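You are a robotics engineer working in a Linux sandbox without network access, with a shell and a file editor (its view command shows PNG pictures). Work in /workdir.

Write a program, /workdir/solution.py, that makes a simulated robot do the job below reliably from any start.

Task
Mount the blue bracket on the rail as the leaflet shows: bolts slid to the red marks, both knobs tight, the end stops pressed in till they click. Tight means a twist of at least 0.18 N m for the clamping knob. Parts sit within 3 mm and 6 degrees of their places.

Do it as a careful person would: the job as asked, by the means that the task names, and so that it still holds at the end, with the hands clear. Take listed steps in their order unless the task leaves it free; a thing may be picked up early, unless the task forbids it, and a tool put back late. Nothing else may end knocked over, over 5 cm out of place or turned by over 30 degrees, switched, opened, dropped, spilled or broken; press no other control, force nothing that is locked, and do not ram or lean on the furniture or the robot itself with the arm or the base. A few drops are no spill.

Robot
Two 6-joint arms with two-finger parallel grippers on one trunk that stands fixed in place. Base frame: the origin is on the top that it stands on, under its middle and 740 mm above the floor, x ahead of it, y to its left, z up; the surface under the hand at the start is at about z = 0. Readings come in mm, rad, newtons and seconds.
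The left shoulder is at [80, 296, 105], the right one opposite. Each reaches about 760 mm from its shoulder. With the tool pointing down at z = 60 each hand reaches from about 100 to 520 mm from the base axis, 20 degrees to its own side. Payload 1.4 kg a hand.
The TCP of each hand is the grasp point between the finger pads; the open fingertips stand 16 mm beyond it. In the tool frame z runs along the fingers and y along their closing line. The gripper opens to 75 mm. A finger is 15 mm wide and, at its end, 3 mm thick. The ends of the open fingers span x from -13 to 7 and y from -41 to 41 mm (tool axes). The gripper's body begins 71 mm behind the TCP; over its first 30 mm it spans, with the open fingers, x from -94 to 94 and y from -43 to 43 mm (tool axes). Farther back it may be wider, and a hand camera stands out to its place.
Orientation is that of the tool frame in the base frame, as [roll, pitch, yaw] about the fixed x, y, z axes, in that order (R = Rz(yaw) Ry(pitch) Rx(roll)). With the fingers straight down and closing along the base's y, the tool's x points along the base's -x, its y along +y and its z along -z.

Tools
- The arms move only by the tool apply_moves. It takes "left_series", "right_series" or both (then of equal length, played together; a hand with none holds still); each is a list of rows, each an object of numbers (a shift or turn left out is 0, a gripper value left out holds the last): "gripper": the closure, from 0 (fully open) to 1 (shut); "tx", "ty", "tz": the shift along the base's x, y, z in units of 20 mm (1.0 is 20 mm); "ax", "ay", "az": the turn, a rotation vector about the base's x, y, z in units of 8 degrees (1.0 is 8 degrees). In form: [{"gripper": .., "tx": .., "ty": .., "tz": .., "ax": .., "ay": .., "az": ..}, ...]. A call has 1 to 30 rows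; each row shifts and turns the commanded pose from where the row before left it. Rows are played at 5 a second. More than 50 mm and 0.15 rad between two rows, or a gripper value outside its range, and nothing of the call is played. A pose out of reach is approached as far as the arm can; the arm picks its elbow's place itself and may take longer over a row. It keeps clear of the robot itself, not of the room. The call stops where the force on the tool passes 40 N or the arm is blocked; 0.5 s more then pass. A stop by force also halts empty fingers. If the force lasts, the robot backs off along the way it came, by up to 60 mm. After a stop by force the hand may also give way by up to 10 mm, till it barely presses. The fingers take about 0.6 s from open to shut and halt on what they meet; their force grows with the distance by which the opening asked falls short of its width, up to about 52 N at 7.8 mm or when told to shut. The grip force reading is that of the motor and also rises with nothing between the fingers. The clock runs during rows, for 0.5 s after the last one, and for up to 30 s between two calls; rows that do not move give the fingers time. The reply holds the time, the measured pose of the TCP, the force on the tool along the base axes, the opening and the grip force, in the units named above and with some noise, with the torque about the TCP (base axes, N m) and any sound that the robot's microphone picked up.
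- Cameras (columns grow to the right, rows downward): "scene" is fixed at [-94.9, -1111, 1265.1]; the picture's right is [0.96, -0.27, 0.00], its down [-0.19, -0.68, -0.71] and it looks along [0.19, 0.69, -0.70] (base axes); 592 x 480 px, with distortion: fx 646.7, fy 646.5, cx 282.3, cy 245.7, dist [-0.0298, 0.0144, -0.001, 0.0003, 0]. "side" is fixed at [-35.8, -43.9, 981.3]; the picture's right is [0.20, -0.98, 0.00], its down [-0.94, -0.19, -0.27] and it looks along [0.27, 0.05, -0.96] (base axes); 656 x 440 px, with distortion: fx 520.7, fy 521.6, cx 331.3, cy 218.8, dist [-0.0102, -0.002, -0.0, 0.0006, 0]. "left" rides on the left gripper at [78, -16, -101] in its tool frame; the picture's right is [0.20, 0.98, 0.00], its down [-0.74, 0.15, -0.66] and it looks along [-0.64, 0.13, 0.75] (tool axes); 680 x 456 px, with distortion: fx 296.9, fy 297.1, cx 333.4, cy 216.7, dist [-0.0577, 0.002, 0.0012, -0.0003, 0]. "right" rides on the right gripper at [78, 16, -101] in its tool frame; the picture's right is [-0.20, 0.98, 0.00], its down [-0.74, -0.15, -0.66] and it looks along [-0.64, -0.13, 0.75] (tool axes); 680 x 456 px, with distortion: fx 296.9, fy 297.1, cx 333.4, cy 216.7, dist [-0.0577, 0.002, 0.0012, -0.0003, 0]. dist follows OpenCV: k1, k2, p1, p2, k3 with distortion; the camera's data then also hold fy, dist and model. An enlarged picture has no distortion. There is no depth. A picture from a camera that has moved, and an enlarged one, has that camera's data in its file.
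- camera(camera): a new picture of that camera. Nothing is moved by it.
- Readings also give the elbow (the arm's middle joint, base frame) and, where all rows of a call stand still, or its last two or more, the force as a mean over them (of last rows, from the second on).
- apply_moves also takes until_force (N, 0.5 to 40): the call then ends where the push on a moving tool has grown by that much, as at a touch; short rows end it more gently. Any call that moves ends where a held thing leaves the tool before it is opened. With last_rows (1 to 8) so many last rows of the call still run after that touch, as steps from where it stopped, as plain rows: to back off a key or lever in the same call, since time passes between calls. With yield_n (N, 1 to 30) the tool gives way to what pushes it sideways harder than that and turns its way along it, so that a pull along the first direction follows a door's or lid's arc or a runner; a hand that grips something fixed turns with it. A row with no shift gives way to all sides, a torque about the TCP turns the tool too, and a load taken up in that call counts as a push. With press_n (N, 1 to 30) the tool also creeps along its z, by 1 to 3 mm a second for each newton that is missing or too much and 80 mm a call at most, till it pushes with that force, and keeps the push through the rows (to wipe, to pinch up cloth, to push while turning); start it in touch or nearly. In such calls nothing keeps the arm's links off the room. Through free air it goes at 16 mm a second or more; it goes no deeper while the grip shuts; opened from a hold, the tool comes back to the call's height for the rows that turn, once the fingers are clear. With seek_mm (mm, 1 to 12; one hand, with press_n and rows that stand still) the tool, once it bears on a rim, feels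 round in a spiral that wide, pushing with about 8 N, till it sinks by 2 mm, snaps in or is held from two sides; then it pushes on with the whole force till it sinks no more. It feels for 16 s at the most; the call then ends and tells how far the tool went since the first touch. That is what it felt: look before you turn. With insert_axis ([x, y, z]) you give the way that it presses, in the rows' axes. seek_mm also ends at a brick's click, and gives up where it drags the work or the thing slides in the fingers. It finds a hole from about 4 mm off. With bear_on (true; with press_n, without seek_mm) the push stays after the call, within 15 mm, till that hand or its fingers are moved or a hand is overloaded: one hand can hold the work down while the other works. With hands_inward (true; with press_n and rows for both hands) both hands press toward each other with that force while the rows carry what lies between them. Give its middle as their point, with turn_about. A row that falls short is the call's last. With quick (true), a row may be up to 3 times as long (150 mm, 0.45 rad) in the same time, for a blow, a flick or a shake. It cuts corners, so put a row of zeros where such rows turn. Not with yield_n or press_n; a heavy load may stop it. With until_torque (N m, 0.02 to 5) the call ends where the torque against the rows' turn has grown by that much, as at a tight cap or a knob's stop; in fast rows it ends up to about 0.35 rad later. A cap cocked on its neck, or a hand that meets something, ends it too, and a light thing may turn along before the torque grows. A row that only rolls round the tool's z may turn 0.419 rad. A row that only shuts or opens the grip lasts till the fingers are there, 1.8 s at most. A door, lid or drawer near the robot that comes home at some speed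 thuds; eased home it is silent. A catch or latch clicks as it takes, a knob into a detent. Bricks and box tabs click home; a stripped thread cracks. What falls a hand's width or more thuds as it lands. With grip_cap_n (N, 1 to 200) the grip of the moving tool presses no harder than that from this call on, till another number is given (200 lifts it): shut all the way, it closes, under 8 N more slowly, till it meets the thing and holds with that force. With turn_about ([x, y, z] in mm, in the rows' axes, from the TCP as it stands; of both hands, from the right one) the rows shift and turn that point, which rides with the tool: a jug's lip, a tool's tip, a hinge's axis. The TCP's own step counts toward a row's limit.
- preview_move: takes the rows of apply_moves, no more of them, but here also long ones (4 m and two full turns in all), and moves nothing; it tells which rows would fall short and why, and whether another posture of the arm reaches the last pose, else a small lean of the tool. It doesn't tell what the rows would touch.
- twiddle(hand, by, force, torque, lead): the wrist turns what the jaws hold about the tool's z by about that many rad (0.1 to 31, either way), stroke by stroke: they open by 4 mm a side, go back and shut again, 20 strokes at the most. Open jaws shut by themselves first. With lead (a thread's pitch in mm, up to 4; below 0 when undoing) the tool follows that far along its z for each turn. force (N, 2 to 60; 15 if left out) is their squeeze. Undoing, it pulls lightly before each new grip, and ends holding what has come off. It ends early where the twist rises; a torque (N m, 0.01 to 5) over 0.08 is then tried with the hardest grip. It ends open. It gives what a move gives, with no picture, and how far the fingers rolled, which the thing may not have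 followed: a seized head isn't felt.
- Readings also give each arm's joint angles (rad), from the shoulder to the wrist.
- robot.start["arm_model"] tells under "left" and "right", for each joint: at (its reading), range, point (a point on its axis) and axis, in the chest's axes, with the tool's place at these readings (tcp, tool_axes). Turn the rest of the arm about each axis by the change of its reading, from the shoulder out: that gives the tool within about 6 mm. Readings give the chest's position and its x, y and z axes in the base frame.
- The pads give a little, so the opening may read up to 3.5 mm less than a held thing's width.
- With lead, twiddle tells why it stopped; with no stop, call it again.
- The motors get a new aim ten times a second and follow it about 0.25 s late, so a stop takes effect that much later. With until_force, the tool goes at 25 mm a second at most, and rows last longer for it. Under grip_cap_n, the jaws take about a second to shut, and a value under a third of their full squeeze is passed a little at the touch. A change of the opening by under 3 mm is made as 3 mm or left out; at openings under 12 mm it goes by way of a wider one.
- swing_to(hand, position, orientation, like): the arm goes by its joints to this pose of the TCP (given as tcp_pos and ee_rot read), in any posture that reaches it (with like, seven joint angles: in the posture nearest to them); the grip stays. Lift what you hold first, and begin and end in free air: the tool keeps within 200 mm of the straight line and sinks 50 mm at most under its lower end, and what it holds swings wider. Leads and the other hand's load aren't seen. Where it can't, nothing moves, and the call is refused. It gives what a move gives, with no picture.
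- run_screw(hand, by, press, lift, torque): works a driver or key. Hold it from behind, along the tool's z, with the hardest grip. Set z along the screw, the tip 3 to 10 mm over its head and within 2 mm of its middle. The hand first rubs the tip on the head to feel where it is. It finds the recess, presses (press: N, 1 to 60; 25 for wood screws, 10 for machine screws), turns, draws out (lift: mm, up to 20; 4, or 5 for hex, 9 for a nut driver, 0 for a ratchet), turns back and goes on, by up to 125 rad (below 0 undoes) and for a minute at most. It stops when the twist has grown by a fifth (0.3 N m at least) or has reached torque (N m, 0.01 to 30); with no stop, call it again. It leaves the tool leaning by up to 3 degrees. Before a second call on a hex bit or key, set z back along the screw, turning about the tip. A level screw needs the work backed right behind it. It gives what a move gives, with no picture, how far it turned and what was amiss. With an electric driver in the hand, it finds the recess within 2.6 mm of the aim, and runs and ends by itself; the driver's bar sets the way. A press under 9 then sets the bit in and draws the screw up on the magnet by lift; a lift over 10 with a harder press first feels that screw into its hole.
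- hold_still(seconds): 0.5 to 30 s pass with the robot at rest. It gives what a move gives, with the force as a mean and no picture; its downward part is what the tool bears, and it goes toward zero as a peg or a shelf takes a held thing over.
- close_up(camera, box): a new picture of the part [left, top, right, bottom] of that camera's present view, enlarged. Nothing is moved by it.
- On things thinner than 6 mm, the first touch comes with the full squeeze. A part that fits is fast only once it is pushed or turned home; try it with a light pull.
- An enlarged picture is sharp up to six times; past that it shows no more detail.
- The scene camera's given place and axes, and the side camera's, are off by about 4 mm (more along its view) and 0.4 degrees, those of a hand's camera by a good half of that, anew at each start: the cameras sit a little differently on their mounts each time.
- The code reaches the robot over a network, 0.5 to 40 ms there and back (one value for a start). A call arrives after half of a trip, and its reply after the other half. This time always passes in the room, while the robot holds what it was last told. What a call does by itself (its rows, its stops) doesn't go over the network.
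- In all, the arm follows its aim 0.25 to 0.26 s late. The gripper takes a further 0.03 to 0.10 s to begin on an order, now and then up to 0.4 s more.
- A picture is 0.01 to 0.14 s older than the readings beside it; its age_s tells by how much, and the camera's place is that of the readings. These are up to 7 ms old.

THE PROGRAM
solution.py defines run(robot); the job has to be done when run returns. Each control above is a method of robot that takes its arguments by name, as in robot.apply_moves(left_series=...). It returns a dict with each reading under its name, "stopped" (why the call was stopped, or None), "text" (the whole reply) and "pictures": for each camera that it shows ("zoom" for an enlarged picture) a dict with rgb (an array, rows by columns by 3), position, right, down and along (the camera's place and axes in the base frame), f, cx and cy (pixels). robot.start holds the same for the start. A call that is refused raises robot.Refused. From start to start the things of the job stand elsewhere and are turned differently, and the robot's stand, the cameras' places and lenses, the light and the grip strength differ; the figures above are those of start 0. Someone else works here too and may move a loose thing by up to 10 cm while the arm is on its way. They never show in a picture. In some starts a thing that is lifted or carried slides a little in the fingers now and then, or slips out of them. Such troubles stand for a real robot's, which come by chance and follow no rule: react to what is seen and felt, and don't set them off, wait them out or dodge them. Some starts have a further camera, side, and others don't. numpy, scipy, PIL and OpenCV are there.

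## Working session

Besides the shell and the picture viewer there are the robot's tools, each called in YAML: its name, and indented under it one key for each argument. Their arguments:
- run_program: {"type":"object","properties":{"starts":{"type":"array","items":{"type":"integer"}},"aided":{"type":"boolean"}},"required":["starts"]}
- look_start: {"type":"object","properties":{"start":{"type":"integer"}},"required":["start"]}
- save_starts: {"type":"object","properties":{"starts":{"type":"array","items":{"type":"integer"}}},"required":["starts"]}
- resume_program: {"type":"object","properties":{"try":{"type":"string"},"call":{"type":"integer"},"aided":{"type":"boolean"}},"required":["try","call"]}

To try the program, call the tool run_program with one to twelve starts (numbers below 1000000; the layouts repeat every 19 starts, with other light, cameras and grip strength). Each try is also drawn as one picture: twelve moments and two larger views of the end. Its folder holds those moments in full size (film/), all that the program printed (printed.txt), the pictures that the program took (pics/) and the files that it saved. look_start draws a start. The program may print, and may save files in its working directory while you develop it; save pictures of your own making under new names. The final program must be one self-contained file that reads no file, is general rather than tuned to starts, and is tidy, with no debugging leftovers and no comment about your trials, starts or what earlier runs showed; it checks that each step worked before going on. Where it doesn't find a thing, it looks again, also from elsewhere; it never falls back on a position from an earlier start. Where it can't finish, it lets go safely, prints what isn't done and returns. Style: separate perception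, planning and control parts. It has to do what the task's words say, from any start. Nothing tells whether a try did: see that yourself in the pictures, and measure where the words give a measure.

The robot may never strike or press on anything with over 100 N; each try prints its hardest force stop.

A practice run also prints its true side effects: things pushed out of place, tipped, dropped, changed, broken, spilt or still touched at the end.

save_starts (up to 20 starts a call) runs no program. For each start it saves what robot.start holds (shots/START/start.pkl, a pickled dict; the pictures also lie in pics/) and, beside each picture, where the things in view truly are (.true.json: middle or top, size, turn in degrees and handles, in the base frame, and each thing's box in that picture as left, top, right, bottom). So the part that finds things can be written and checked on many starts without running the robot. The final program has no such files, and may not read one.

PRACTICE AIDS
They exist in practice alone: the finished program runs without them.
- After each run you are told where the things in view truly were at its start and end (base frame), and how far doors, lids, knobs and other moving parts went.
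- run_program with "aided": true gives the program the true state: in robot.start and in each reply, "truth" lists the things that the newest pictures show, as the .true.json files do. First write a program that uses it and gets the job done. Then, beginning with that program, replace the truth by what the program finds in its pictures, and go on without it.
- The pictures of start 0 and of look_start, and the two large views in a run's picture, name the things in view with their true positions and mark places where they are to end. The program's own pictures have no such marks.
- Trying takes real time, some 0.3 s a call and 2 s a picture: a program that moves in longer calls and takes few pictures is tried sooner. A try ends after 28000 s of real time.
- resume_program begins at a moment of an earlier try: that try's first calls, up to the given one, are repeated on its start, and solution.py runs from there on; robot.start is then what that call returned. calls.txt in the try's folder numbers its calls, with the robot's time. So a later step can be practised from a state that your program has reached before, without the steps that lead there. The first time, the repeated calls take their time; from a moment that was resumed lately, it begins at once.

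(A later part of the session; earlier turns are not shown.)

```bash
cd /workdir && cat src/e_control.py src/f_survey.py
```

```text
# =============================================================================
# CONTROL: moving the soft arms exactly, gripping, and taking pictures
# =============================================================================

ROW_NAMES = ("tx", "ty", "tz", "ax", "ay", "az")
ROW_UNITS = np.repeat([20.0, 8 * DEG], 3)
DITHER = np.array([1, 1, -1, 1, -1, 1])
SHOULDER = np.eye(6)[1]
SAFE_HEIGHT = 150.0
SLACK = np.array([7, 20, 17, 15, 15, 13]) / 1000   # how far arms of this kind typically trail


class Arm(ArmModel):
    """One arm with its gripper and camera.

    Friction lets each joint trail its command by some slack, so moves lead by that slack
    and the command is then taken back to the middle, where the joint stays put.
    """

    def __init__(self, robot, side):
        self.robot, self.side, self.lens = robot, side, robot.start["pictures"][side]
        super().__init__(Chain(robot.start, side), np.eye(4))
        self.note(robot.start)
        self.mount, self.mount_support = inverse(self.tool) @ stated_pose(self.lens), 0.15
        self.wood = wood_chroma(self.lens)
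        self.command, self.slack = self.reading, SLACK
        self.sag = self.empty_sag = np.zeros(6)
        self.held, self.width = None, 0.0   # the part in the fingers, posed in the tool frame, and its width
        self.shut, self.clicks = False, 0

    def note(self, reply):
        R = Rotation.from_euler("xyz", reply[f"{self.side}_ee_rot"]).as_matrix()
        self.reading = self.nominal.inverse(pose(R, reply[f"{self.side}_tcp_pos"]))
        self.opening = float(reply[f"{self.side}_width"])
        self.wrench = np.r_[reply[f"{self.side}_wrist_force"], reply[f"{self.side}_ft_torque"]]

    def load(self):
        """The bodies that the hand holds."""
        return [(self.held.kind.shape, self.tool @ self.held.pose)] if self.held else []

    def grips(self, width):
        return max(width - 4.5, 1.0) < self.opening < width + 2.5

    def ask(self, control, **arguments):
        try:
            return getattr(self.robot, control)(**arguments)
        except self.robot.Refused as refusal:
            self.command = self.reading
            raise Trouble(f"the robot refused {control}: {refusal}") from refusal

    def send(self, rows, **until):
        """Play rows; tells whether the stop that was asked for has ended them."""
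        for first in range(0, len(rows), 30):
            reply = self.ask("apply_moves", **{f"{self.side}_series": rows[first:first + 30]}, **until)
            self.note(reply)
            self.clicks += any(sound in str(reply.get("heard")) for sound in ("snap", "click"))
            if reply["stopped"] or "out of reach" in reply["text"]:
                self.command, self.sag = self.reading, np.zeros(6)
                if until and "asked" in str(reply["stopped"]):
                    return True
                raise Trouble(f"the {self.side} arm stopped: {reply['stopped'] or 'out of reach'}")
        return False

    def play(self, commands, **until):
        """Send these joint commands, one a row; steps too long for a row are split."""
        if not np.isfinite(commands).all():
            raise Trouble(f"the way is out of the {self.side} arm's reach")
        commands = np.clip(commands, *(self.nominal.limits + (0.01, -0.01)).T)
        poses, rows = self.nominal.forward(np.vstack([self.command, commands])), []
        for twist in difference(poses[1:], poses[:-1]):
            parts = int(max(length(twist[:3]) / 48, length(twist[3:]) / 0.145)) + 1
            rows += [dict(zip(ROW_NAMES, map(float, twist / parts / ROW_UNITS)))] * parts
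        self.command = np.array(commands[-1])
        return self.send(rows, **until)

    def resting(self, q):
        """The command under which the joints stay at these true angles without pushing either way."""
        return q - self.offsets - self.sag

    def leading(self, path):
        """Commands that make the joints follow a path of true angles in spite of their friction."""
        link, lead, commands = self.joints, np.zeros(6), []
        for q in path:
            moving = ~(abs(q - link) < 0.001)
            lead = np.where(moving, np.sign(q - link) * self.slack, lead)
            if not commands:
                commands.append(link + lead)
            link = np.where(moving, q, link)
            commands.append(link + lead)
        return list(self.resting(np.array(commands)))

    def follow(self, path):
        commands = self.leading(path)
        self.play(commands + [commands[-1]] * 2 + [self.resting(path[-1])])

    def slide(self, *goals, step=8.0):
        """Move the tool straight from pose to pose, by about `step` mm a row."""
        self.follow(np.vstack([self.line(A, B, step) for A, B in zip((self.tool, *goals), goals)]))

    def sunk(self, q, depth):
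        """The posture with the tool so much lower by a turn of the shoulder alone."""
        rate = (self.chain.forward(q) - self.chain.forward(q + 0.01 * SHOULDER))[2, 3] / 0.01
        return q + np.multiply.outer(depth, SHOULDER) / rate

    def lower(self, depth, step=2.5):
        """Sink by the shoulder alone; friction holds the other joints, so the tool doesn't stray."""
        path = self.sunk(self.joints, np.linspace(0, depth, 2 + int(abs(depth) / step)))
        rest = np.where(SHOULDER, self.resting(path), self.command)
        commands = list(rest + np.sign(depth) * self.slack * SHOULDER)
        self.play(commands + [commands[-1]] * 2 + [rest[-1]])

    def rise(self):
        self.lower(-RAISE, 5)

    def press(self):
        """Push down with the fingertips, ever harder and with a straight wrist, until something clicks."""
        start, clicks, trim = self.joints, self.clicks, np.zeros(6)
        levers = self.levers(start)
        for force in np.linspace(6, HARDEST_PUSH, 9):
            lead = force * levers / STIFFNESS + np.clip(levers / 30, -1, 1) * self.slack
            self.play(np.linspace(self.command, self.resting(start) + lead + trim, 3)[1:])
            trim -= 0.8 * WRIST * (self.joints - start)
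            log("press", force, (self.joints - start) * 1000, trim * 1000, self.wrench[:3])
            if self.clicks > clicks:
                break
        self.play(np.linspace(self.command, self.resting(start), 6)[1:])

    def relax(self):
        """Stop pushing on anything."""
        self.play([self.resting(self.joints)])

    def reach(self, q, tolerance=0.5, tries=6):
        """Go exactly to a posture close by: come to it from one side, again and again, and learn the sag."""
        ramp = [-self.slack - 0.012] * 3 + [self.slack - rest for rest in (0.012, 0.009, 0.006, 0.003, 0, 0, 0)]
        for k in range(tries):
            self.play([*self.resting(q + DITHER * ramp), self.resting(q)])
            off = (self.tool - self.chain.forward(q))[:3, 3]
            gain = np.interp(length(off), (0.5, 2.5), (0.4, 0.9))
            self.sag = np.clip(self.sag + gain * (self.joints - q), -0.07, 0.07)
            log("    reach", np.round(off, 2).tolist(), self.sag * 1000)
            if max(length(off[:2]), abs(off[2]) / 2) < tolerance * (1 + 0.1 * k):
                break

    def line_up(self, tool, height, tolerance):
        """Tell whether lowering the tool by `height` would take it to a pose, and correct the arm if not.

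        Without a height the fingers are already beside the work, so the arm isn't rocked.
        """
        q, point = self.sunk(self.chain.inverse(tool), -height), self.held.pose if self.held else shift(z=FINGERTIP)
        if not np.isfinite(q).all():
            raise Trouble(f"the place is out of the {self.side} arm's reach")
        off = difference(self.chain.forward(q) @ point, self.tool @ point)
        log("aim", off * np.repeat([1, 1000], 3))
        if max(length(off[:2]), abs(off[2]) / 2, 30 * length(off[3:])) < tolerance:
            return True
        ways = np.sign(q - self.joints)
        if length(off[:3]) > 5 or not height:
            self.slide(self.chain.forward(q))
        if height:
            self.reach(q, 0.7 * tolerance)
        else:
            self.sag = self.sag + 0.4 * (self.joints - q)
            self.slack = np.clip(self.slack - 0.3 * ways * (self.joints - q), SLACK / 2, 2 * SLACK)
        return False

    def swivel(self, place, grasp, start, end):
        """Take the tool, in a grasp, round the z of a place from one angle to another."""
        if abs(end - start) > 0.1:
            self.follow(self.chain.inverse(place @ turn(Z, spaced(start, end, 0.13)) @ grasp))

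    def sweep(self, corners):
        """Follow the corners of a way through free air, easing in and out."""
        dense = np.vstack([np.linspace(a, b, 20) for a, b in zip(corners, corners[1:])])
        tools = self.chain.forward(dense)
        steps = difference(tools[1:], tools[:-1])
        size = np.r_[0, np.cumsum(np.maximum(length(steps[:, :3]) / 36, length(steps[:, 3:]) / 0.125) + 1e-9)]
        rows = np.arange(int(size[-1]) + 3)
        speed = np.minimum(np.minimum(rows, rows[::-1]) * 0.4 + 0.25, 1)
        at = np.cumsum(speed) / speed.sum() * size[-1]
        self.follow(np.column_stack([np.interp(at, size, column) for column in dense.T]))
        if abs(self.joints - corners[-1]).max() > 0.09:
            raise Trouble(f"the {self.side} arm fell short")

    def travel(self, goal, bodies):
        """Go to a posture by a way that keeps the arm and its load clear of the bodies."""
        load = None if self.held is None else transform(self.held.pose, self.held.kind.shape.corners)
        way = self.path(self.joints, goal, self.opening, bodies, load)
        if way is None:
            raise Trouble(f"no clear way for the {self.side} arm")
        self.sweep(way)

    def feel_slack(self):
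        """Rock all joints past their friction, in free air, to learn its size and the middle."""
        middle, swings, ends = self.command, np.array([0.045, -0.04, 0.05, -0.05, 0.04, -0.045]), []
        for swing in swings:
            self.play(np.linspace(self.command, middle + swing * DITHER, 7)[1:])
            ends.append(self.command - self.reading)
        self.slack = (SLACK + np.clip(DITHER * (np.sign(swings) @ ends) / len(swings), 0, 0.06)) / 2
        self.command, self.sag = self.command - np.mean(ends, 0), np.zeros(6)
        self.follow([self.joints])

    def regain(self):
        """After a mishap the command is in doubt: rise into free air and feel for it there."""
        for _ in range(6):
            if self.tool[2, 3] > SAFE_HEIGHT:
                break
            self.command = self.resting(self.joints)
            self.lower(-30, 5)
        self.follow(np.linspace(self.joints, np.clip(self.joints, *(self.nominal.limits + (0.2, -0.2)).T), 4))
        self.feel_slack()

    def grip(self, opening):
        self.shut = opening == 0
        self.send([{"gripper": float(np.clip(1 - opening / FULL_OPENING, 0, 1))}])

    def look(self, points=None):
        """A view from the hand's camera; an enlarged one if points are given that it has to show."""
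        camera = self.tool @ self.mount
        if points is None:
            picture = self.ask("camera", camera=self.side)["pictures"][self.side]
        else:
            picture = self.ask("close_up", camera=self.side, box=self.frame(camera, points))["pictures"]["zoom"]
        hand = [(make_fingers(round(self.opening, 1)), self.tool), (PALM, self.tool)]
        return View(picture, camera, self.wood, hand)

    def frame(self, camera, points):
        """The box of the camera's picture that holds these points."""
        lens = Lens(self.lens, camera)
        slopes = np.clip((lens.project(points) - lens.middle) / lens.focal, -1.3, 1.3)
        bent = 1 + (0 if self.lens.get("dist") is None else self.lens["dist"][0]) * (slopes ** 2).sum(1, keepdims=True)
        pixels = np.clip(slopes * bent * lens.focal + lens.middle, 0, lens.size)
        half = lens.size * np.clip((np.ptp(pixels, axis=0) / lens.size).max(), 1 / 6, 1) / 2
        middle = np.clip((pixels.min(0) + pixels.max(0)) / 2, half, lens.size - half)
        return [int(v) for v in (*(middle - half), *(middle + half))]

    def find_fingers(self):
        """Correct the camera's place on the hand by where it sees the fingers, if it sees them better."""
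        fingers = make_fingers(round(self.opening, 1), 0, 4)
        view = self.look(transform(self.tool, np.vstack([fingers.corners, [(0, 0, 30)]])))
        view.hand = []
        rest = [(make_fingers(round(self.opening, 1), 4), self.tool)]
        found = fit(fingers, self.tool, [view], rest, (2, 2, 3, 0.002, 0.002, 0.002), view.pose, (24, 14, 8, 4, 3))
        if found.support > self.mount_support:
            self.mount, self.mount_support = inverse(found.pose) @ view.pose, found.support


def calibrate(arms, sightings, rail):
    """Fit each arm's joint offsets, stand and flange to sightings of the rail.

    A sighting holds the arm, its joint readings and the rail's pose in the camera's frame.
    Returns the rail's pose and the typical misfit in mm.
    """
    spreads = np.r_[0.015, 0.015, 0.015, 0.05, 0.04, 0.05, [20] * 3, 0.006, 0.006, 0.002, [1.2] * 3, [0.005] * 3]
    top = shift(z=RAIL_TOP)

    def unpack(x):
        tweaks = x[3:].reshape(len(arms), -1) * spreads
        chains = [arm.nominal.corrected(nudged(arm.nominal.home, tweak[6:12]) @ inverse(arm.nominal.home),
                                        nudged(np.eye(4), tweak[12:])) for arm, tweak in zip(arms, tweaks)]
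        return shift(*x[:2]) @ turn(Z, x[2]), chains, tweaks[:, :6]

    def misfit(x):
        flat, chains, offsets = unpack(x)
        seen, read = [], []
        for arm, chain, offset in zip(arms, chains, offsets):
            read.append((chain.forward(chain.at + offset) - arm.nominal.home)[:3, 3] / 2.5)
            own = [(reading, found) for by, reading, found in sightings if by is arm]
            if own:
                readings, found = map(np.array, zip(*own))
                seen.append(difference(chain.forward(readings + offset) @ arm.mount @ found @ top, flat @ top))
        return np.concatenate([(np.vstack(seen) / np.repeat([0.8, 0.007], 3)).ravel(), *read, x[3:]])

    guess = np.r_[rail[:2, 3], heading(rail[:3, 0]), np.zeros(len(arms) * len(spreads))]
    best = least_squares(misfit, guess, loss="soft_l1", f_scale=2.0, x_scale="jac", ftol=1e-4)
    flat, chains, offsets = unpack(best.x)
    for arm, chain, offset in zip(arms, chains, offsets):
        arm.chain, arm.offsets = chain, offset
    return flat, 0.8 * np.percentile(length(best.fun[:6 * len(sightings)].reshape(-1, 6)[:, :3]), 80)


# =============================================================================
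# THE JOB
# =============================================================================

GOOD = 0.66   # the score from which a sighting leaves no doubt
CLEAR = 0.6   # from which a part counts as found
FAIR = 0.5    # from which a thing is believed to be where it is expected
LOOSE_SPREAD = (4, 4, 6, 0.08, 0.08, 0.15)
RAIL_SPREAD = (20, 20, 20, 0.1, 0.1, 0.1)
LOOKOUTS = [(x, s * y) for s in (1, -1) for x, y in ((170, 70), (320, 70), (320, 230), (190, 230), (190, 390), (320, 390))]
FAR_LOOKOUTS = [(x, s * y) for s in (1, -1) for x, y in ((90, 130), (250, 0), (410, 150), (420, 330), (280, 520), (120, 520))]


def around(point, radius):
    return np.asarray(point) + radius * np.vstack([np.eye(3), -np.eye(3)])


class Surveyor:
    """Uses the hands' cameras to calibrate the arms and to keep the scene up to date."""

    def __init__(self, robot):
        self.arms = [Arm(robot, side) for side in ("left", "right")]
        self.scene, self.active = Scene(self.arms), None
        self.setbacks = 0   # since the job last got on; each makes the hands look from somewhere else

    def park(self, arm):
        arm.travel(arm.ready(np.sign(arm.base[1]) * 70 * DEG), self.scene.obstacles(arm))

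    def use(self, arm):
        """Only one arm is over the table at a time."""
        if self.active not in (None, arm):
            self.park(self.active)
        self.active = arm

    def nearest_arms(self, place):
        """The arms in the order of their fitness to look at a place."""
        return sorted(self.arms, key=lambda arm: length(arm.base[:2] - place[:2]) - 130 * (arm is self.active))

    def view_from(self, arm, target, distance, least=15.0, rank=0):
        """Bring an arm's camera to see a point; tells whether there was a way."""
        scene = self.scene
        bodies, screens = scene.obstacles(arm), [thing.body for thing in [*scene.fixed, scene.leaflet] if thing]
        postures = list(arm.viewpoints(np.asarray(target, float), distance, arm.opening, bodies, screens, least))
        for q in postures[min(rank, len(postures) // 2):][:3]:
            way = arm.path(arm.joints, q, arm.opening, bodies)
            if way is not None:
                self.use(arm)
                arm.sweep(way)
                return True
        return False

    def wake(self):
        for arm in self.arms:
            arm.find_fingers()
            arm.sweep([arm.joints, arm.ready(heading(arm.tool[:3, 3] - arm.base))])
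            arm.feel_slack()
            self.park(arm)

    def search_rail(self, arm):
        """Look for the rail anywhere on the table; returns the view and the rail's pose."""
        first = [] if self.scene.rail is None else [self.scene.rail[:2, 3]]
        for place in first + sorted([(240, 0)] + LOOKOUTS, key=lambda p: length(np.array(p) - (240, 0))):
            if self.view_from(arm, (*place, 60), 270, least=35):
                view, others = arm.look(), [thing.body for thing in self.scene.fixed]
                found = locate(RAIL, [view], others, np.r_[place, 0], 170, RAIL_SPREAD, 4, 10)
                if found.score > GOOD:
                    return view, found.pose
        raise Trouble("the rail wasn't found")

    def calibrate_arms(self):
        """See the rail from very different postures and fit the arms' errors to that."""
        scene, sightings = self.scene, []
        for arm in self.arms:
            view, seen = self.search_rail(arm)
            scene.rail = flattened(seen) if scene.rail is None else scene.rail
            bodies, target = scene.obstacles(arm), transform(scene.rail, (0, 0, RAIL_TOP + 1))
            postures = [q for distance in (170, 230, 300) for q in
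                        arm.viewpoints(target, distance, arm.opening, bodies, scene.standing(), 30)]
            for k, q in enumerate([None] + far_apart(np.array(postures), arm.joints, 8)):
                if q is not None:
                    view, seen = self.rail_from(arm, q)
                if seen is not None:
                    sightings.append((arm, arm.reading, inverse(view.pose) @ seen))
                    if k < 4:
                        arm.find_fingers()
                    scene.rail, misfit = calibrate(self.arms, sightings, scene.rail)
        log("calibrated", misfit, len(sightings), [arm.offsets * 1000 for arm in self.arms], [arm.slack * 1000 for arm in self.arms])
        if misfit > 3 or any(sum(by is arm for by, _, _ in sightings) < 6 for arm in self.arms):
            raise Trouble("the arms couldn't be calibrated")

    def rail_from(self, arm, posture):
        """A view of the rail from a posture and the rail's pose in it, if it is seen."""
        try:
            arm.travel(posture, self.scene.obstacles(arm))
        except Trouble:
            return None, None
        view, others, rail = arm.look(), [thing.body for thing in self.scene.fixed], self.scene.rail
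        found = sight(RAIL, rail, [view], others, (10, 10, 10, 0.04, 0.04, 0.04), reach=12)
        if found.score < 0.8:
            anew = locate(RAIL, [view], others, rail[:3, 3], 60, RAIL_SPREAD, 4, 10)
            found = best_of([found, anew])
        return view, found.pose if found.score > GOOD else None

    def check_rail(self):
        """See that the rail is still where it was, and find it anew if not."""
        scene, arm = self.scene, self.active
        if self.view_from(arm, transform(scene.rail, (0, 0, RAIL_TOP)), 230):
            found = sight(RAIL, scene.rail, [arm.look()], scene.on_rail(), (6, 6, 3, 0.01, 0.01, 0.04), reach=10)
            seen = flattened(found.pose if found.score > GOOD else self.search_rail(arm)[1])
            if pose_gap(RAIL, seen, scene.rail) > 3:
                scene.rail = seen

    def find_leaflet(self):
        for arm, y in itertools.product(self.nearest_arms(np.zeros(2)), (0, 150, -150)):
            self.use(arm)
            arm.travel(arm.ready(heading(np.array([450, y, 0]) - arm.base)), self.scene.obstacles(arm))
            view, others = arm.look(), self.scene.standing()
            _, T = next(coarse_poses(LEAFLET_FOOT, [view], [view.hidden(others)], np.array([450, y, 0.0]), 250))[0]
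            found = sight(LEAFLET, T, [view], others, (15, 15, 2, 0.01, 0.01, 0.05), reach=15)
            if found.support > 0.3:
                self.scene.leaflet = Thing(LEAFLET, found.pose)
                return

    def missing(self, kind):
        held = [arm.held for arm in self.arms if arm.held]
        known = [part.kind for part in self.scene.loose + held] + [k for k, _ in self.scene.mounted]
        return kind.count - known.count(kind)

    def find_things(self):
        views = [self.scan(place) for place in sorted(LOOKOUTS, key=lambda p: p[1] > 0)]
        self.find_boards([view for view in views if view is not None])
        for kind in PARTS:
            if self.missing(kind):
                self.search(kind, self.active.tool[:3, 3])

    def search(self, kind, near):
        """Look for a missing part: where it was last, then all over, then from nearer and from other sides."""
        missing = self.missing(kind)
        places = [*LOOKOUTS, *FAR_LOOKOUTS, self.scene.rail[:2, 3]]
        places = [near[:2]] + sorted(places, key=lambda place: length(place - near[:2]))
        for distance, rank, place in [(290, 0, place) for place in places] + [(210, 12, place) for place in places]:
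            self.scan(place, distance, rank + 5 * (self.setbacks // 2), (BOARD_TOP, SLOT_FLOOR, RAIL_TOP + 2))
            if self.missing(kind) < missing:
                return

    def scan(self, place, distance=290, rank=0, levels=(BOARD_TOP,)):
        """Look at a stretch of table for missing parts that lie at about these levels; returns the view."""
        scene, target = self.scene, np.r_[place, 20.0]
        for arm in self.nearest_arms(target):
            if self.view_from(arm, target, distance, rank=rank):
                view = arm.look()
                bare = np.float32(view.colours[WOOD] > 0.5) * ~view.hidden(scene.standing(scene.boards + scene.loose))
                scene.bare |= (sample(bare, view.project(CELLS), 0) > 0.9) & (length(CELLS - view.eye) < 550)
                for kind, level in itertools.product(PARTS, levels):
                    if self.missing(kind):
                        self.spot(arm, view, kind, level)
                return view
        return None

    def spot(self, arm, view, kind, level):
        """Take a close look at each unexplained patch that might be a missing part of this kind."""
        scene, looked = self.scene, []
        hidden = view.hidden(scene.standing(scene.boards), kind.colour, level + 8, 4)
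        for place in patches(kind, view, hidden, level + 8):
            looked += [part.centre for part in scene.loose if part.kind is kind]
            new = all(length((place - other)[:2]) > kind.shape.radius for other in looked)
            likely = abs(max(scene.level(place), BOARD_TOP) - level) < 10 and self.within_reach(place)
            if self.missing(kind) and new and likely and length(place - view.eye) < 420:
                looked.append(place)
                found = self.inspect(arm, kind, place, level if level > BOARD_TOP else np.mean(kind.heights))
                if found is not None:
                    scene.loose.append(Thing(kind, found))

    def within_reach(self, place):
        return place[0] > 20 and min(length((place - arm.base)[:2]) for arm in self.arms) < 520

    def inspect(self, arm, kind, place, level):
        """The pose of a part near a place, from a close-up; None if there is none to be seen."""
        radius, others = kind.shape.radius, self.scene.standing(self.scene.boards)
        view = arm.look(around(place, 1.3 * radius + 12))
        found = locate(kind, [view], others, np.r_[place[:2], level], 0.7 * radius + 8, LOOSE_SPREAD)
        if found.score < CLEAR - kind.faint or not view.shows(transform(found.pose, kind.shape.corners)).all():
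            return None
        return settled(kind, found, view, others).pose

    def find_boards(self, views):
        scene = self.scene
        for _ in BOARDS:
            others = scene.standing()
            seeds = [(place, view) for view in views
                     for place in patches(BOARDS[0], view, view.hidden(others), BOARD_TOP, 0.3)[:1]]
            seeds.sort(key=lambda pair: length(pair[0] - pair[1].eye))
            for place, _ in seeds[:3]:
                close = sorted(views, key=lambda view: angle_between(place - view.eye, view.pose[:3, :3] @ (0, -0.3, 1)))[:4]
                found, kind = max(((locate(kind, close, others, place * (1, 1, 0), 90, (8, 8, 1, 0.005, 0.005, 0.05), 2, 6), kind)
                                   for kind in BOARDS), key=lambda pair: pair[0].score)
                if found.score > 0.35:
                    scene.boards.append(Thing(kind, found.pose))
                    break
```

```bash
cd /workdir && sed -n 1,290p src/g_job.py
```

```text
SEATED_SPREADS = {BOLT: (2, 0.4, 0.2, 0.005, 0.005, 0.05), BRACKET: (2, 1, 0.5, 0.01, 0.01, 0.03),
                  WASHER: (2, 1, 1, 0.02, 0.02, 0.01), KNOB: (2, 0.6, 1, 0.01, 0.01, 0.1),
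                  STOP: (2, 0.5, 1, 0.015, 0.015, 0.04)}


class Handler(Surveyor):
    """Takes parts, keeps track of them in the fingers and brings them to poses on the rail."""

    def __init__(self, robot):
        super().__init__(robot)
        self.lost = []     # parts that are no longer where they were
        self.failed = []   # transfers that were begun and not finished

    def fetch(self, part, ends):
        """Take a part in the way that suits its next move and return that plan, unless it needs no move.

        The part is seen anew from over each planned grasp, until the plan stays the same.
        """
        scene, liked, transfer = self.scene, [], None
        try:
            for k in range(6):
                transfer = plan_transfer(scene, part, ends, [(old, 3) for old in self.failed] + liked)
                arm, hover = transfer.arm, moved(part.pose @ transfer.grasp, RAISE * Z)
                off = difference(hover, arm.tool)
                log("plan", part.kind.name, arm.side, "%.1f" % transfer.cost, "end", transfer.end, "lean %.0f" % (angle_between(hover[:3, 2], -Z) / DEG), hover[:3, 3], transfer.opening, None if transfer.relay is None else transfer.relay[:3, 3])
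                if liked and arm is self.active and length(off[:3]) < 10 and length(off[3:]) < 0.25:
                    self.take(transfer, part)
                    return transfer
                self.hover(arm, hover, transfer.opening)
                self.refresh(arm, part)
                if scene.adopt(part):
                    return None
                liked = [(transfer, -1.5 * 2.5 ** k)]
            raise Trouble(f"the {part.kind.name} isn't seen clearly")
        except Trouble:
            if part in scene.loose:
                scene.loose.remove(part)
                self.lost.append(part)
            raise
        finally:
            self.failed += [transfer] if transfer else []

    def hover(self, arm, tool, opening):
        self.use(arm)
        arm.grip(opening)
        arm.travel(arm.chain.inverse(tool), self.scene.obstacles(arm))

    def refresh(self, arm, part):
        """Renew a loose part's pose from a close look."""
        kind, others = part.kind, self.scene.standing([part, *self.scene.boards])
        view = arm.look(around(part.centre, 1.2 * kind.shape.radius + 6))
        found = sight(kind, part.pose, [view], others, LOOSE_SPREAD, reach=4)
        anew = locate(kind, [view], others, np.r_[part.centre[:2], part.bottom], 20, LOOSE_SPREAD)
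        found = anew if anew.score > found.score + 0.03 else found
        if found.score < FAIR - kind.faint:
            raise Trouble(f"the {kind.name} isn't where it was")
        part.pose = nearest_alike(kind, settled(kind, found, view, others).pose, part.pose)

    def take(self, transfer, part):
        """Come down to a part and lift it; fingertips that belong next to the floor are brought to touch it."""
        arm, grasp = transfer.arm, part.pose @ transfer.grasp
        arm.grip(transfer.opening)
        for tool, tolerance in ((moved(grasp, 24 * Z), 1.5), (grasp, 0.9)):
            arm.slide(tool)
            arm.reach(arm.chain.inverse(tool), tolerance, 4)
        if transfer.low:
            arm.lower(5)
            arm.relax()
        log("at grasp", difference(arm.tool, grasp) * np.repeat([1, 1000], 3))
        self.grasp(arm, part.kind, inverse(transfer.grasp), transfer.width)
        self.scene.loose.remove(part)
        lifted = moved(arm.tool, RAISE * Z)
        arm.slide(lifted, step=5)
        arm.reach(arm.chain.inverse(lifted), 2, 2)
        self.see_held(arm)

    def grasp(self, arm, kind, in_hand, width):
        arm.grip(0)
        log("width", arm.opening, width)
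        if not arm.grips(width):
            raise Trouble(f"the fingers missed the {kind.name}")
        arm.held, arm.width, arm.empty_sag = Thing(kind, in_hand), width, arm.sag

    def see_held(self, arm, others=()):
        """Renew the held part's pose in the fingers, where it may have slid."""
        kind, T, pads = arm.held.kind, arm.tool @ arm.held.pose, arm.tool @ shift(z=10)
        if not arm.grips(arm.width):
            raise Trouble(f"the {kind.name} has slipped")
        view = arm.look(around(transform(T, kind.shape.centre), kind.shape.radius + 8))
        found = in_fingers(kind, T, view, others, pads)
        log("held", "%.2f" % found.score, difference(inverse(arm.tool) @ found.pose, arm.held.pose) * np.repeat([1, 1000], 3))
        if max(found.score, found.support) < 0.28:
            raise Trouble(f"the {kind.name} isn't seen in the fingers")
        arm.held.pose = inverse(arm.tool) @ found.pose

    def release(self, arm):
        arm.sag = arm.empty_sag
        arm.relax()
        arm.grip(arm.opening + 8)
        arm.held = None

    def set_down(self, arm, tool):
        """Leave the held part on the table, with the tool at about this pose."""
        held, tips = arm.held, transform(tool, both_fingers(arm.opening + 8))
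        tool = moved(tool, -min(Thing(held.kind, tool @ held.pose).bottom, tips[:, 2].min()) * Z)
        above = arm.chain.inverse(moved(tool, RAISE * Z))
        arm.travel(above, self.scene.obstacles(arm))
        arm.reach(above, 2, 2)
        arm.slide(arm.chain.forward(arm.sunk(arm.chain.inverse(tool), -6)), step=5)
        arm.lower(9)
        part = Thing(held.kind, arm.tool @ held.pose)
        self.release(arm)
        self.lost.append(part)
        arm.rise()
        self.refresh(arm, part)
        self.scene.loose.append(self.lost.pop())

    def see_rail(self, arm):
        """The rail's pose as this arm sees it now."""
        scene = self.scene
        found = sight(RAIL, scene.rail, [arm.look()], scene.on_rail() + arm.load(), (2, 2, 2, 0.008, 0.008, 0.01), reach=4)
        if found.support < 0.3:
            raise Trouble("the rail isn't where it was")
        return found.pose

    def see_mounted(self, arm, kind, end):
        """Renew the pose of a part on the rail; returns the rail's pose."""
        scene, rail = self.scene, self.see_rail(arm)
        T = rail @ scene.mounted[kind, end]
        view = arm.look(around(transform(T, kind.shape.centre), kind.shape.radius + 8))
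        others = [(RAIL.shape, rail)] + scene.on_rail(rail, [(kind, end)]) + arm.load()
        found = sight(kind, T, [view], others, SEATED_SPREADS[kind], pose(rail[:3, :3], T[:3, 3]), 3)
        if found.score < GOOD or found.support < 0.3:
            turns = (-10, 0, 10) if kind is KNOB else (0,)
            starts = [moved(T, x * rail[:3, 0]) @ turn(Z, a * DEG) for x, a in grid((-5, -2.5, 0, 2.5, 5), turns)]
            slid = best_of(sight(kind, start, [view], others, SEATED_SPREADS[kind], pose(rail[:3, :3], start[:3, 3]), 2)
                           for start in starts)
            found = slid if slid.score > found.score + 0.05 else found
        log("mounted", kind.name, end, "%.2f" % found.score, difference(inverse(rail) @ found.pose, place_of(kind, end)) * np.repeat([1, 1000], 3))
        if found.score < (0.28 if kind is BOLT else FAIR) or found.strain > 30:
            raise Trouble(f"the {kind.name} isn't seen on the rail")
        scene.mounted[kind, end] = inverse(rail) @ found.pose
        return rail

    def confirm(self, kind, end):
        """See that a part sits on the rail, if need be from other sides; else it counts as lost."""
        scene, arm = self.scene, self.active
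        part = Thing(kind, scene.rail @ scene.mounted[kind, end])
        for rank in (None, 0, 15, 30):
            if length(arm.tool[:3, 3] - part.centre) < 80 if rank is None else self.view_from(arm, part.centre, 170, rank=rank):
                with suppress(Trouble):
                    self.see_mounted(arm, kind, end)
                    return
        del scene.mounted[kind, end]
        self.lost.append(part)
        raise Trouble(f"the {kind.name} doesn't sit on the rail")

    def carry(self, arm, end):
        """Bring the held part over the start of its route, turned in the handiest of its alike ways."""
        held, bodies = arm.held, self.scene.obstacles(arm)
        route = self.scene.rail @ route_of(held.kind, end)
        costs = route_costs(arm, held.kind, route, inverse(held.pose)[None], arm.width, bodies, 1.0)[:, 0]
        if not np.isfinite(costs.min()):
            raise Trouble(f"the {held.kind.name} can't be brought to its place in this grasp")
        held.pose = held.pose @ inverse(held.kind.alike()[costs.argmin()])
        q = arm.chain.inverse(route[0] @ inverse(held.pose))
        arm.travel(q, bodies)
        arm.reach(q, 2, 2)

    def aim(self, arm, goal, height, tolerance):
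        """Hold the part so that lowering it by `height` takes it to a goal in the rail's frame."""
        for k in range(8):
            self.see_held(arm)
            rail = self.see_rail(arm)
            if arm.line_up(rail @ goal @ inverse(arm.held.pose), height, tolerance * (1 + 0.15 * k)):
                return rail
        raise Trouble(f"the {arm.held.kind.name} can't be held steady over its place")

    def meet(self, arm, kind, end, grasp, height, tolerance):
        """Hold the empty hand so that lowering it by `height` takes it to a grasp of a part on the rail."""
        for k in range(8):
            rail = self.see_mounted(arm, kind, end)
            place = pose(p=self.scene.mounted[kind, end][:3, 3])
            if arm.line_up(rail @ place @ grasp, height, tolerance * (1 + 0.15 * k)):
                return rail
        raise Trouble(f"the hand can't be held steady over the {kind.name}")

    def held_on(self, arm, rail):
        """The held part's pose in the rail's frame."""
        return inverse(rail) @ arm.tool @ arm.held.pose

    def push(self, arm, rail, goal, step):
        """Slide the held part along the rail in steps, each corrected by the readings.

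        Where it sticks, it is pushed harder and waggled, and at last left there.
        """
        now = self.held_on(arm, rail)
        way, extra, aside, stuck = np.sign(goal[0, 3] - now[0, 3]), 0.0, 0.0, 0
        for _ in range(30):
            ahead = min(way * (goal[0, 3] - now[0, 3]), step)
            if ahead < 0.4 or stuck > 6:
                break
            waggle = (stuck > 2) * (-1) ** stuck
            aim = moved(goal, (now[0, 3] - goal[0, 3] + way * (ahead + extra), aside + 2 * waggle, -2))
            commands = arm.leading(arm.line(arm.tool, rail @ aim @ inverse(arm.held.pose), 3))
            arm.play(commands + commands[-1:])
            before, now = now, self.held_on(arm, rail)
            went = way * (now[0, 3] - before[0, 3])
            extra, stuck = np.clip(extra + 0.7 * (ahead - went), -1, 12), (stuck + 1) * (went < 0.25 * ahead)
            aside = np.clip(aside - 0.6 * (now[1, 3] - goal[1, 3] - waggle), -4, 4)
            log("  push", now[:3, 3] - goal[:3, 3] * (0, 1, 1), difference(now, goal)[3:] * 1000, "extra %.1f aside %.1f" % (extra, aside), arm.wrench[:3])
        arm.relax()

    def leave(self, arm, end, rail, height=None):
        """Let go of the held part on the rail."""
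        kind, held = arm.held.kind, flattened(self.held_on(arm, rail))
        height = place_of(kind, end)[2, 3] if height is None else height
        self.scene.mounted[kind, end] = moved(held, (0, -held[1, 3], height))
        self.release(arm)
        arm.rise()


TIGHT = 0.32          # N m, well over what is asked for, as the twist is only reckoned
FIRST_TURN = 27 * DEG
MOST_STROKES = 80


class Fitter(Handler):
    """Mounts the parts and makes them fast."""

    def __init__(self, robot):
        super().__init__(robot)
        self.clicked = set()   # the ends whose stops have clicked

    def mount_bolt(self, arm, end):
        """Set the bolt on the end block, head across the rail, and slide it along the slot."""
        landing = shift(end * LANDING, 0, SLOT_FLOOR)
        for _ in range(4):
            rail = self.aim(arm, landing, 5, 1.0)
            arm.lower(7)
            self.push(arm, rail, shift(end * (SLOT_END - 10), 0, SLOT_FLOOR), 3)
            if end * self.held_on(arm, rail)[0, 3] < SLOT_END - 4:
                self.slide_home(arm, end, rail)
                return
            self.push(arm, rail, landing, 8)
            arm.lower(-6)
        raise Trouble("the bolt doesn't enter the slot")

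    def slide_home(self, arm, end, rail):
        """Slide the held part along the rail to its place and leave it there."""
        goal = place_of(arm.held.kind, end)
        try:
            for k in range(5):
                self.push(arm, rail, goal, 10)
                rail = self.see_rail(arm)
                self.see_held(arm, [(RAIL.shape, rail)] + self.scene.on_rail(rail))
                log("short", (goal - self.held_on(arm, rail))[0, 3])
                if abs(goal - self.held_on(arm, rail))[0, 3] < 0.8 + 0.2 * k:
                    break
        finally:
            self.leave(arm, end, rail)

    def adjust(self, kind, end):
        """Take hold of a part that is a little off its place and slide it there."""
        scene = self.scene
        arm, grasp, width = plan_slide(scene, kind, end)
        self.hover(arm, moved(scene.rail @ scene.mounted[kind, end] @ grasp, RAISE * Z), width + SPARE_OPENING)
        rail = self.meet(arm, kind, end, grasp, 16, 1.2)
        arm.lower(16)
        self.grasp(arm, kind, inverse(grasp), width)
        del scene.mounted[kind, end]
        self.slide_home(arm, end, rail)

    def enter(self, arm, end, tolerance, depth=4.0, angle=0.0):
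        """Lower the held part by a depth over the bolt at one end, or over both; returns the rail's pose and the tip.

        A miss may drag the bolt along its slot, so the bolt is seen anew before each attempt.
        """
        for k in range(7):
            with suppress(Trouble):
                if end:
                    self.see_mounted(arm, BOLT, end)
            tip = self.scene.bolt_tip(end)
            aside = (k > 1) * np.array([np.cos(2.5 * k), np.sin(2.5 * k), 0])
            rail = self.aim(arm, pose(p=tip + aside - 2 * Z) @ turn(Z, angle), 6, tolerance)
            arm.lower(12)
            log("entered", self.held_on(arm, rail)[:3, 3] - tip)
            if self.held_on(arm, rail)[2, 3] < tip[2] - depth:
```

```bash
cd /workdir && sed -n 291,600p src/g_job.py
```

```text
                return rail, tip
            arm.lower(-30, 5)
        raise Trouble(f"the {arm.held.kind.name} doesn't go on")

    def mount_bracket(self, arm, end):
        place = place_of(BRACKET, end)
        rail, _ = self.enter(arm, end, 0.8)
        arm.slide(rail @ moved(place, 3 * Z) @ inverse(arm.held.pose), step=3)
        rail = self.aim(arm, place, 3, 0.8)
        arm.lower(9)
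        log("lowered", self.held_on(arm, rail)[:3, 3])
        self.leave(arm, end, rail)

    def mount_washer(self, arm, end):
        rail, _ = self.enter(arm, end, 0.5)
        self.leave(arm, end, rail)

    def mount_stop(self, arm, end):
        place = place_of(STOP, end)
        for _ in range(4):
            rail, clicks = self.aim(arm, moved(place, (TAB - 2) * Z), 6, 0.6), arm.clicks
            arm.lower(13)
            log("lowered", self.held_on(arm, rail)[:3, 3])
            if arm.clicks > clicks or self.held_on(arm, rail)[2, 3] < RAIL_TOP + 2.5:
                self.leave(arm, end, rail)
                if arm.clicks > clicks:
                    self.clicked.add(end)
                return
            arm.lower(-10)
        raise Trouble("the end stop doesn't enter the slot")

    def mount_knob(self, arm, end):
        """Set the knob on its bolt and turn it until a light pull shows that the thread has taken."""
        scene, grasp = self.scene, inverse(arm.held.pose)
        tip, bodies = scene.bolt_tip(end), scene.obstacles(arm)
        _, (first, last) = plan_stroke(arm, scene.rail @ pose(p=tip - 4 * Z), grasp, bodies)
        for k in range(6):
            arm.travel(arm.chain.inverse(scene.rail @ pose(p=tip + 28 * Z) @ turn(Z, first) @ grasp), bodies)
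            (rail, tip), taken = self.enter(arm, end, 0.6, 1.3, first), True
            try:
                self.start_thread(arm, rail, first, max(last, first - FIRST_TURN * (1 + k)))
                arm.lower(-13)
                log("pulled", self.held_on(arm, rail)[:3, 3])
                taken = self.held_on(arm, rail)[2, 3] < tip[2] + 2
            finally:
                if taken:
                    self.leave(arm, end, rail, tip[2] - 2.5)
            if taken:
                return
            arm.rise()
        raise Trouble("the knob doesn't take on its bolt")

    def start_thread(self, arm, rail, first, last):
        """Turn the held knob with a light push, bit by bit, so that it doesn't stray off the bolt's tip."""
        seat, trim, angles = self.held_on(arm, rail)[:3, 3], -4 * Z, np.r_[first, spaced(first, last, 0.2)]
        for start, angle in zip(angles, angles[1:]):
            path = rail @ pose(p=seat + trim) @ turn(Z, spaced(start, angle, 0.07)) @ inverse(arm.held.pose)
            arm.play(arm.leading(arm.chain.inverse(path)))
            trim = trim - 0.5 * (self.held_on(arm, rail)[:3, 3] - seat) * (1, 1, 0)
            log("  start", "%.0f" % ((angle - first) / DEG), self.held_on(arm, rail)[:3, 3] - seat, trim)
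        arm.relax()

    def tighten(self, end):
        """Run a knob down stroke by stroke; where it gets tight off its mark, ease it and bring it there."""
        scene, mark = self.scene, end * MARK
        arm, (first, last) = plan_turning(scene, end)
        log("turning", arm.side, first / DEG, last / DEG)
        grasp = turn(Z, first) @ TURNING_GRASP
        self.hover(arm, moved(scene.rail @ pose(p=scene.mounted[KNOB, end][:3, 3]) @ grasp, RAISE * Z), TURNING_OPENING)
        self.meet(arm, KNOB, end, grasp, 15, 1.0)
        arm.lower(15)
        screw, allowed = Screwing(angle=first), 1.5
        for _ in range(MOST_STROKES):
            self.stroke(arm, end, screw, *((last, first) if screw.tight else (first, last)))
            if screw.tight:
                self.see_mounted(arm, KNOB, end)
                if abs(scene.mounted[KNOB, end][0, 3] - mark) < allowed:
                    arm.rise()
                    return
                allowed += 0.25
        raise Trouble("the knob doesn't get tight")

    def stroke(self, arm, end, screw, start, finish):
        """Take the knob at one angle and turn it towards another, keeping it at its mark."""
        scene = self.scene
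        arm.swivel(scene.rail @ pose(p=scene.mounted[KNOB, end][:3, 3]), TURNING_GRASP, screw.angle, start)
        rail = self.meet(arm, KNOB, end, turn(Z, start) @ TURNING_GRASP, 0, 1.8)
        knob, in_hand = scene.mounted[KNOB, end], inverse(TURNING_GRASP)
        screw.learn(knob[0, 3])
        in_hand[0, 3] = (inverse(arm.tool) @ rail @ knob)[0, 3]
        self.grasp(arm, KNOB, in_hand, 31)
        seat, trim = place_of(KNOB, end)[2, 3], 0.0
        screw.gentle |= knob[2, 3] < seat + 1
        angle, screw.angle, screw.tight = start, start, False
        try:
            while abs(finish - angle) > 0.02:
                angle += np.clip(finish - angle, -screw.step, screw.step)
                turns = spaced(screw.angle, angle, 0.11)
                aims = end * MARK + screw.bias * (turns - start)
                path = rail @ pose(p=np.outer(aims + trim, X) + knob[2, 3] * Z) @ turn(Z, turns) @ inverse(in_hand)
                limit = {} if screw.gentle else {"until_torque": 0.25}
                stopped = arm.play(arm.leading(arm.chain.inverse(path)), **limit)
                now = self.held_on(arm, rail)
                screw.angle = angle + wrapped(heading(now[:3, 0]) - angle)
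                trim = np.clip(trim - 0.5 * (now[0, 3] - aims[-1]), -2.5, 2.5)
                screw.feel(arm.wrench[5], finish < start, stopped)
                log("  turn", "%.0f" % ((screw.angle - start) / DEG), np.round(now[:3, 3] - (end * MARK, 0, 0), 1).tolist(), "aim %.1f trim %.1f twist %.2f" % (aims[-1] - end * MARK, trim, arm.wrench[5]), arm.opening)
                if stopped or screw.tight:
                    break
        finally:
            turned, felt = screw.angle - start, self.held_on(arm, rail)[0, 3]
            screw.last = turned, felt
            height = max(knob[2, 3] + PITCH * turned / (2 * np.pi), seat)
            scene.mounted[KNOB, end] = shift(felt - screw.bias * turned, 0, height) @ flattened(pose(knob[:3, :3])) @ turn(Z, turned)
            arm.relax()
            arm.grip(TURNING_OPENING)
            arm.held = None

    def press_in(self, end, attempt):
        """Press an end stop down with the shut fingertips until it clicks."""
        scene = self.scene
        plans = plan_presses(scene, end)
        if not plans:
            raise Trouble("no way to press the end stop")
        arm, tool = plans[7 * attempt % len(plans)]
        self.hover(arm, moved(scene.rail @ place_of(STOP, end) @ tool, RAISE * Z), 0)
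        self.meet(arm, STOP, end, tool, 6, 1.0)
        clicks = arm.clicks
        try:
            arm.lower(7)
            arm.press()
        finally:
            if arm.clicks > clicks:
                self.clicked.add(end)
        arm.rise()
        if end not in self.clicked:
            raise Trouble("the end stop didn't click")


@dataclass
class Screwing:
    """What is learnt in the strokes that run a knob down."""
    angle: float                # where the hand stands
    bias: float = 0.0           # how far the readings stray along the rail, per rad of a stroke
    last: tuple = (0.0, 0.0)    # the last stroke's turn, and where it left the knob by the readings
    gentle: bool = False
    tight: bool = False
    idle: tuple = (0.1,)        # the twists that were felt while the knob ran freely
    twist: float = 0.0

    @property
    def step(self):
        """How far to turn before the twist is felt again."""
        return 0.6 if not self.gentle else 0.2 if abs(self.twist) < 0.08 else 0.1

    def learn(self, seen):
        turned, felt = self.last
        if abs(turned) > 0.7:
            self.bias = np.clip(self.bias + 0.4 * ((felt - seen) / turned - self.bias), -2.5, 2.5)

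    def feel(self, twist, forward, stopped):
        if not self.gentle and not stopped:
            self.idle += (twist,)
        before, self.twist = self.twist, twist - np.median(self.idle)
        self.tight = forward and self.gentle and self.twist > TIGHT and before > TIGHT / 2
        self.gentle |= stopped


STEPS = ((BOLT, SIDES), (BRACKET, (0,)), (WASHER, SIDES), (KNOB, SIDES), (STOP, SIDES))
MOST_STEPS, MOST_TROUBLES = 120, 25


class Job(Fitter):
    """Goes through the leaflet's steps in their order, and gets over mishaps."""

    def __init__(self, robot):
        super().__init__(robot)
        self.preparations = [self.wake, self.calibrate_arms, self.find_leaflet, self.find_things]
        self.done, self.attempts, self.troubled = set(), Counter(), False

    def undone(self):
        return [(kind, end) for kind, ends in STEPS for end in ends if (kind, end) not in self.done]

    def work(self):
        troubles = 0
        for _ in range(MOST_STEPS):
            if not self.undone() or troubles > MOST_TROUBLES:
                return
            try:
                self.step()
            except Trouble as trouble:
                print("Trouble:", trouble)
                log("TROUBLE", trouble)
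                troubles, self.setbacks, self.troubled = troubles + 1, self.setbacks + 1, True

    def step(self):
        mark(self)
        if self.troubled:
            self.recover()
        elif self.preparations:
            self.preparations[0]()
            del self.preparations[0]
        else:
            kind = self.undone()[0][0]
            ends = [end for other, end in self.undone() if other is kind]
            begun = [end for end in ends if (kind, end) in self.scene.mounted]
            if begun:
                self.finish(kind, begun[0])
            else:
                self.bring(kind, ends)

    def bring(self, kind, ends):
        """Move a loose part to the rail, or first to where it can be taken better."""
        hand = self.active.tool[:3, 3]
        parts = [part for part in self.scene.loose if part.kind is kind]
        if not parts:
            self.lost.append(Thing(kind, pose(p=hand)))
            raise Trouble(f"no {kind.name} was found")
        transfer = self.fetch(min(parts, key=lambda part: length(part.centre - hand)), ends)
        if transfer is None:
            return
        if transfer.relay is not None:
            self.set_down(transfer.arm, transfer.relay)
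        else:
            mount = {BOLT: self.mount_bolt, BRACKET: self.mount_bracket, WASHER: self.mount_washer,
                     KNOB: self.mount_knob, STOP: self.mount_stop}[kind]
            self.carry(transfer.arm, transfer.end)
            mount(transfer.arm, transfer.end)
        self.failed.clear()
        self.setbacks = 0

    def finish(self, kind, end):
        """Check a part that has been put on the rail, and move it to its place or make it fast."""
        self.confirm(kind, end)
        attempt = self.attempts[kind, end]
        self.attempts[kind, end] += 1
        off = abs((self.scene.mounted[kind, end] - place_of(kind, end))[0, 3])
        loose_stop = kind is STOP and end not in self.clicked
        if (kind in (BOLT, BRACKET) or loose_stop) and off > min(1.4 + 0.4 * attempt, 2.6):
            self.adjust(kind, end)
        elif loose_stop:
            self.press_in(end, attempt)
        else:
            if kind is KNOB:
                self.tighten(end)
            self.done.add((kind, end))
            log("DONE", kind.name, end)

    def recover(self):
        """Get the hand clear and empty, then look for what may have moved."""
        scene, arm = self.scene, self.active or self.arms[0]
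        if arm.held and arm.opening < 1:
            self.lost.append(Thing(arm.held.kind, arm.tool @ arm.held.pose))
            arm.held = None
        if arm.shut and not arm.held:
            arm.grip(arm.opening + 8)
        arm.regain()
        if arm.held:
            self.set_down(arm, plan_set_down(scene, arm))
            arm.regain()
        if not self.preparations:
            self.check_rail()
        while self.lost:
            if self.missing(self.lost[-1].kind):
                self.search(self.lost[-1].kind, self.lost[-1].centre)
            self.lost.pop()
        self.troubled = False

    def stand_clear(self):
        """Set down what is still held and take the hands away from the work."""
        self.lost.clear()
        if self.troubled:
            with suppress(Trouble):
                self.recover()
        for arm in self.arms:
            with suppress(Trouble):
                if arm.held:
                    below = Thing(arm.held.kind, arm.tool @ arm.held.pose)
                    arm.slide(moved(arm.tool, (self.scene.level(below.centre) - below.bottom) * Z))
                    self.release(arm)
                    arm.rise()
            with suppress(Trouble):
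                self.park(arm)


def run(robot):
    job = Job(robot)
    job.work()
    job.stand_clear()
    for kind, end in job.undone():
        print("Not done:", kind.name, {-1: "at the rail's first end", 0: "", 1: "at the rail's second end"}[end])
    if not job.undone():
        print("The bracket is mounted: both knobs are tight and both end stops have clicked.")
```

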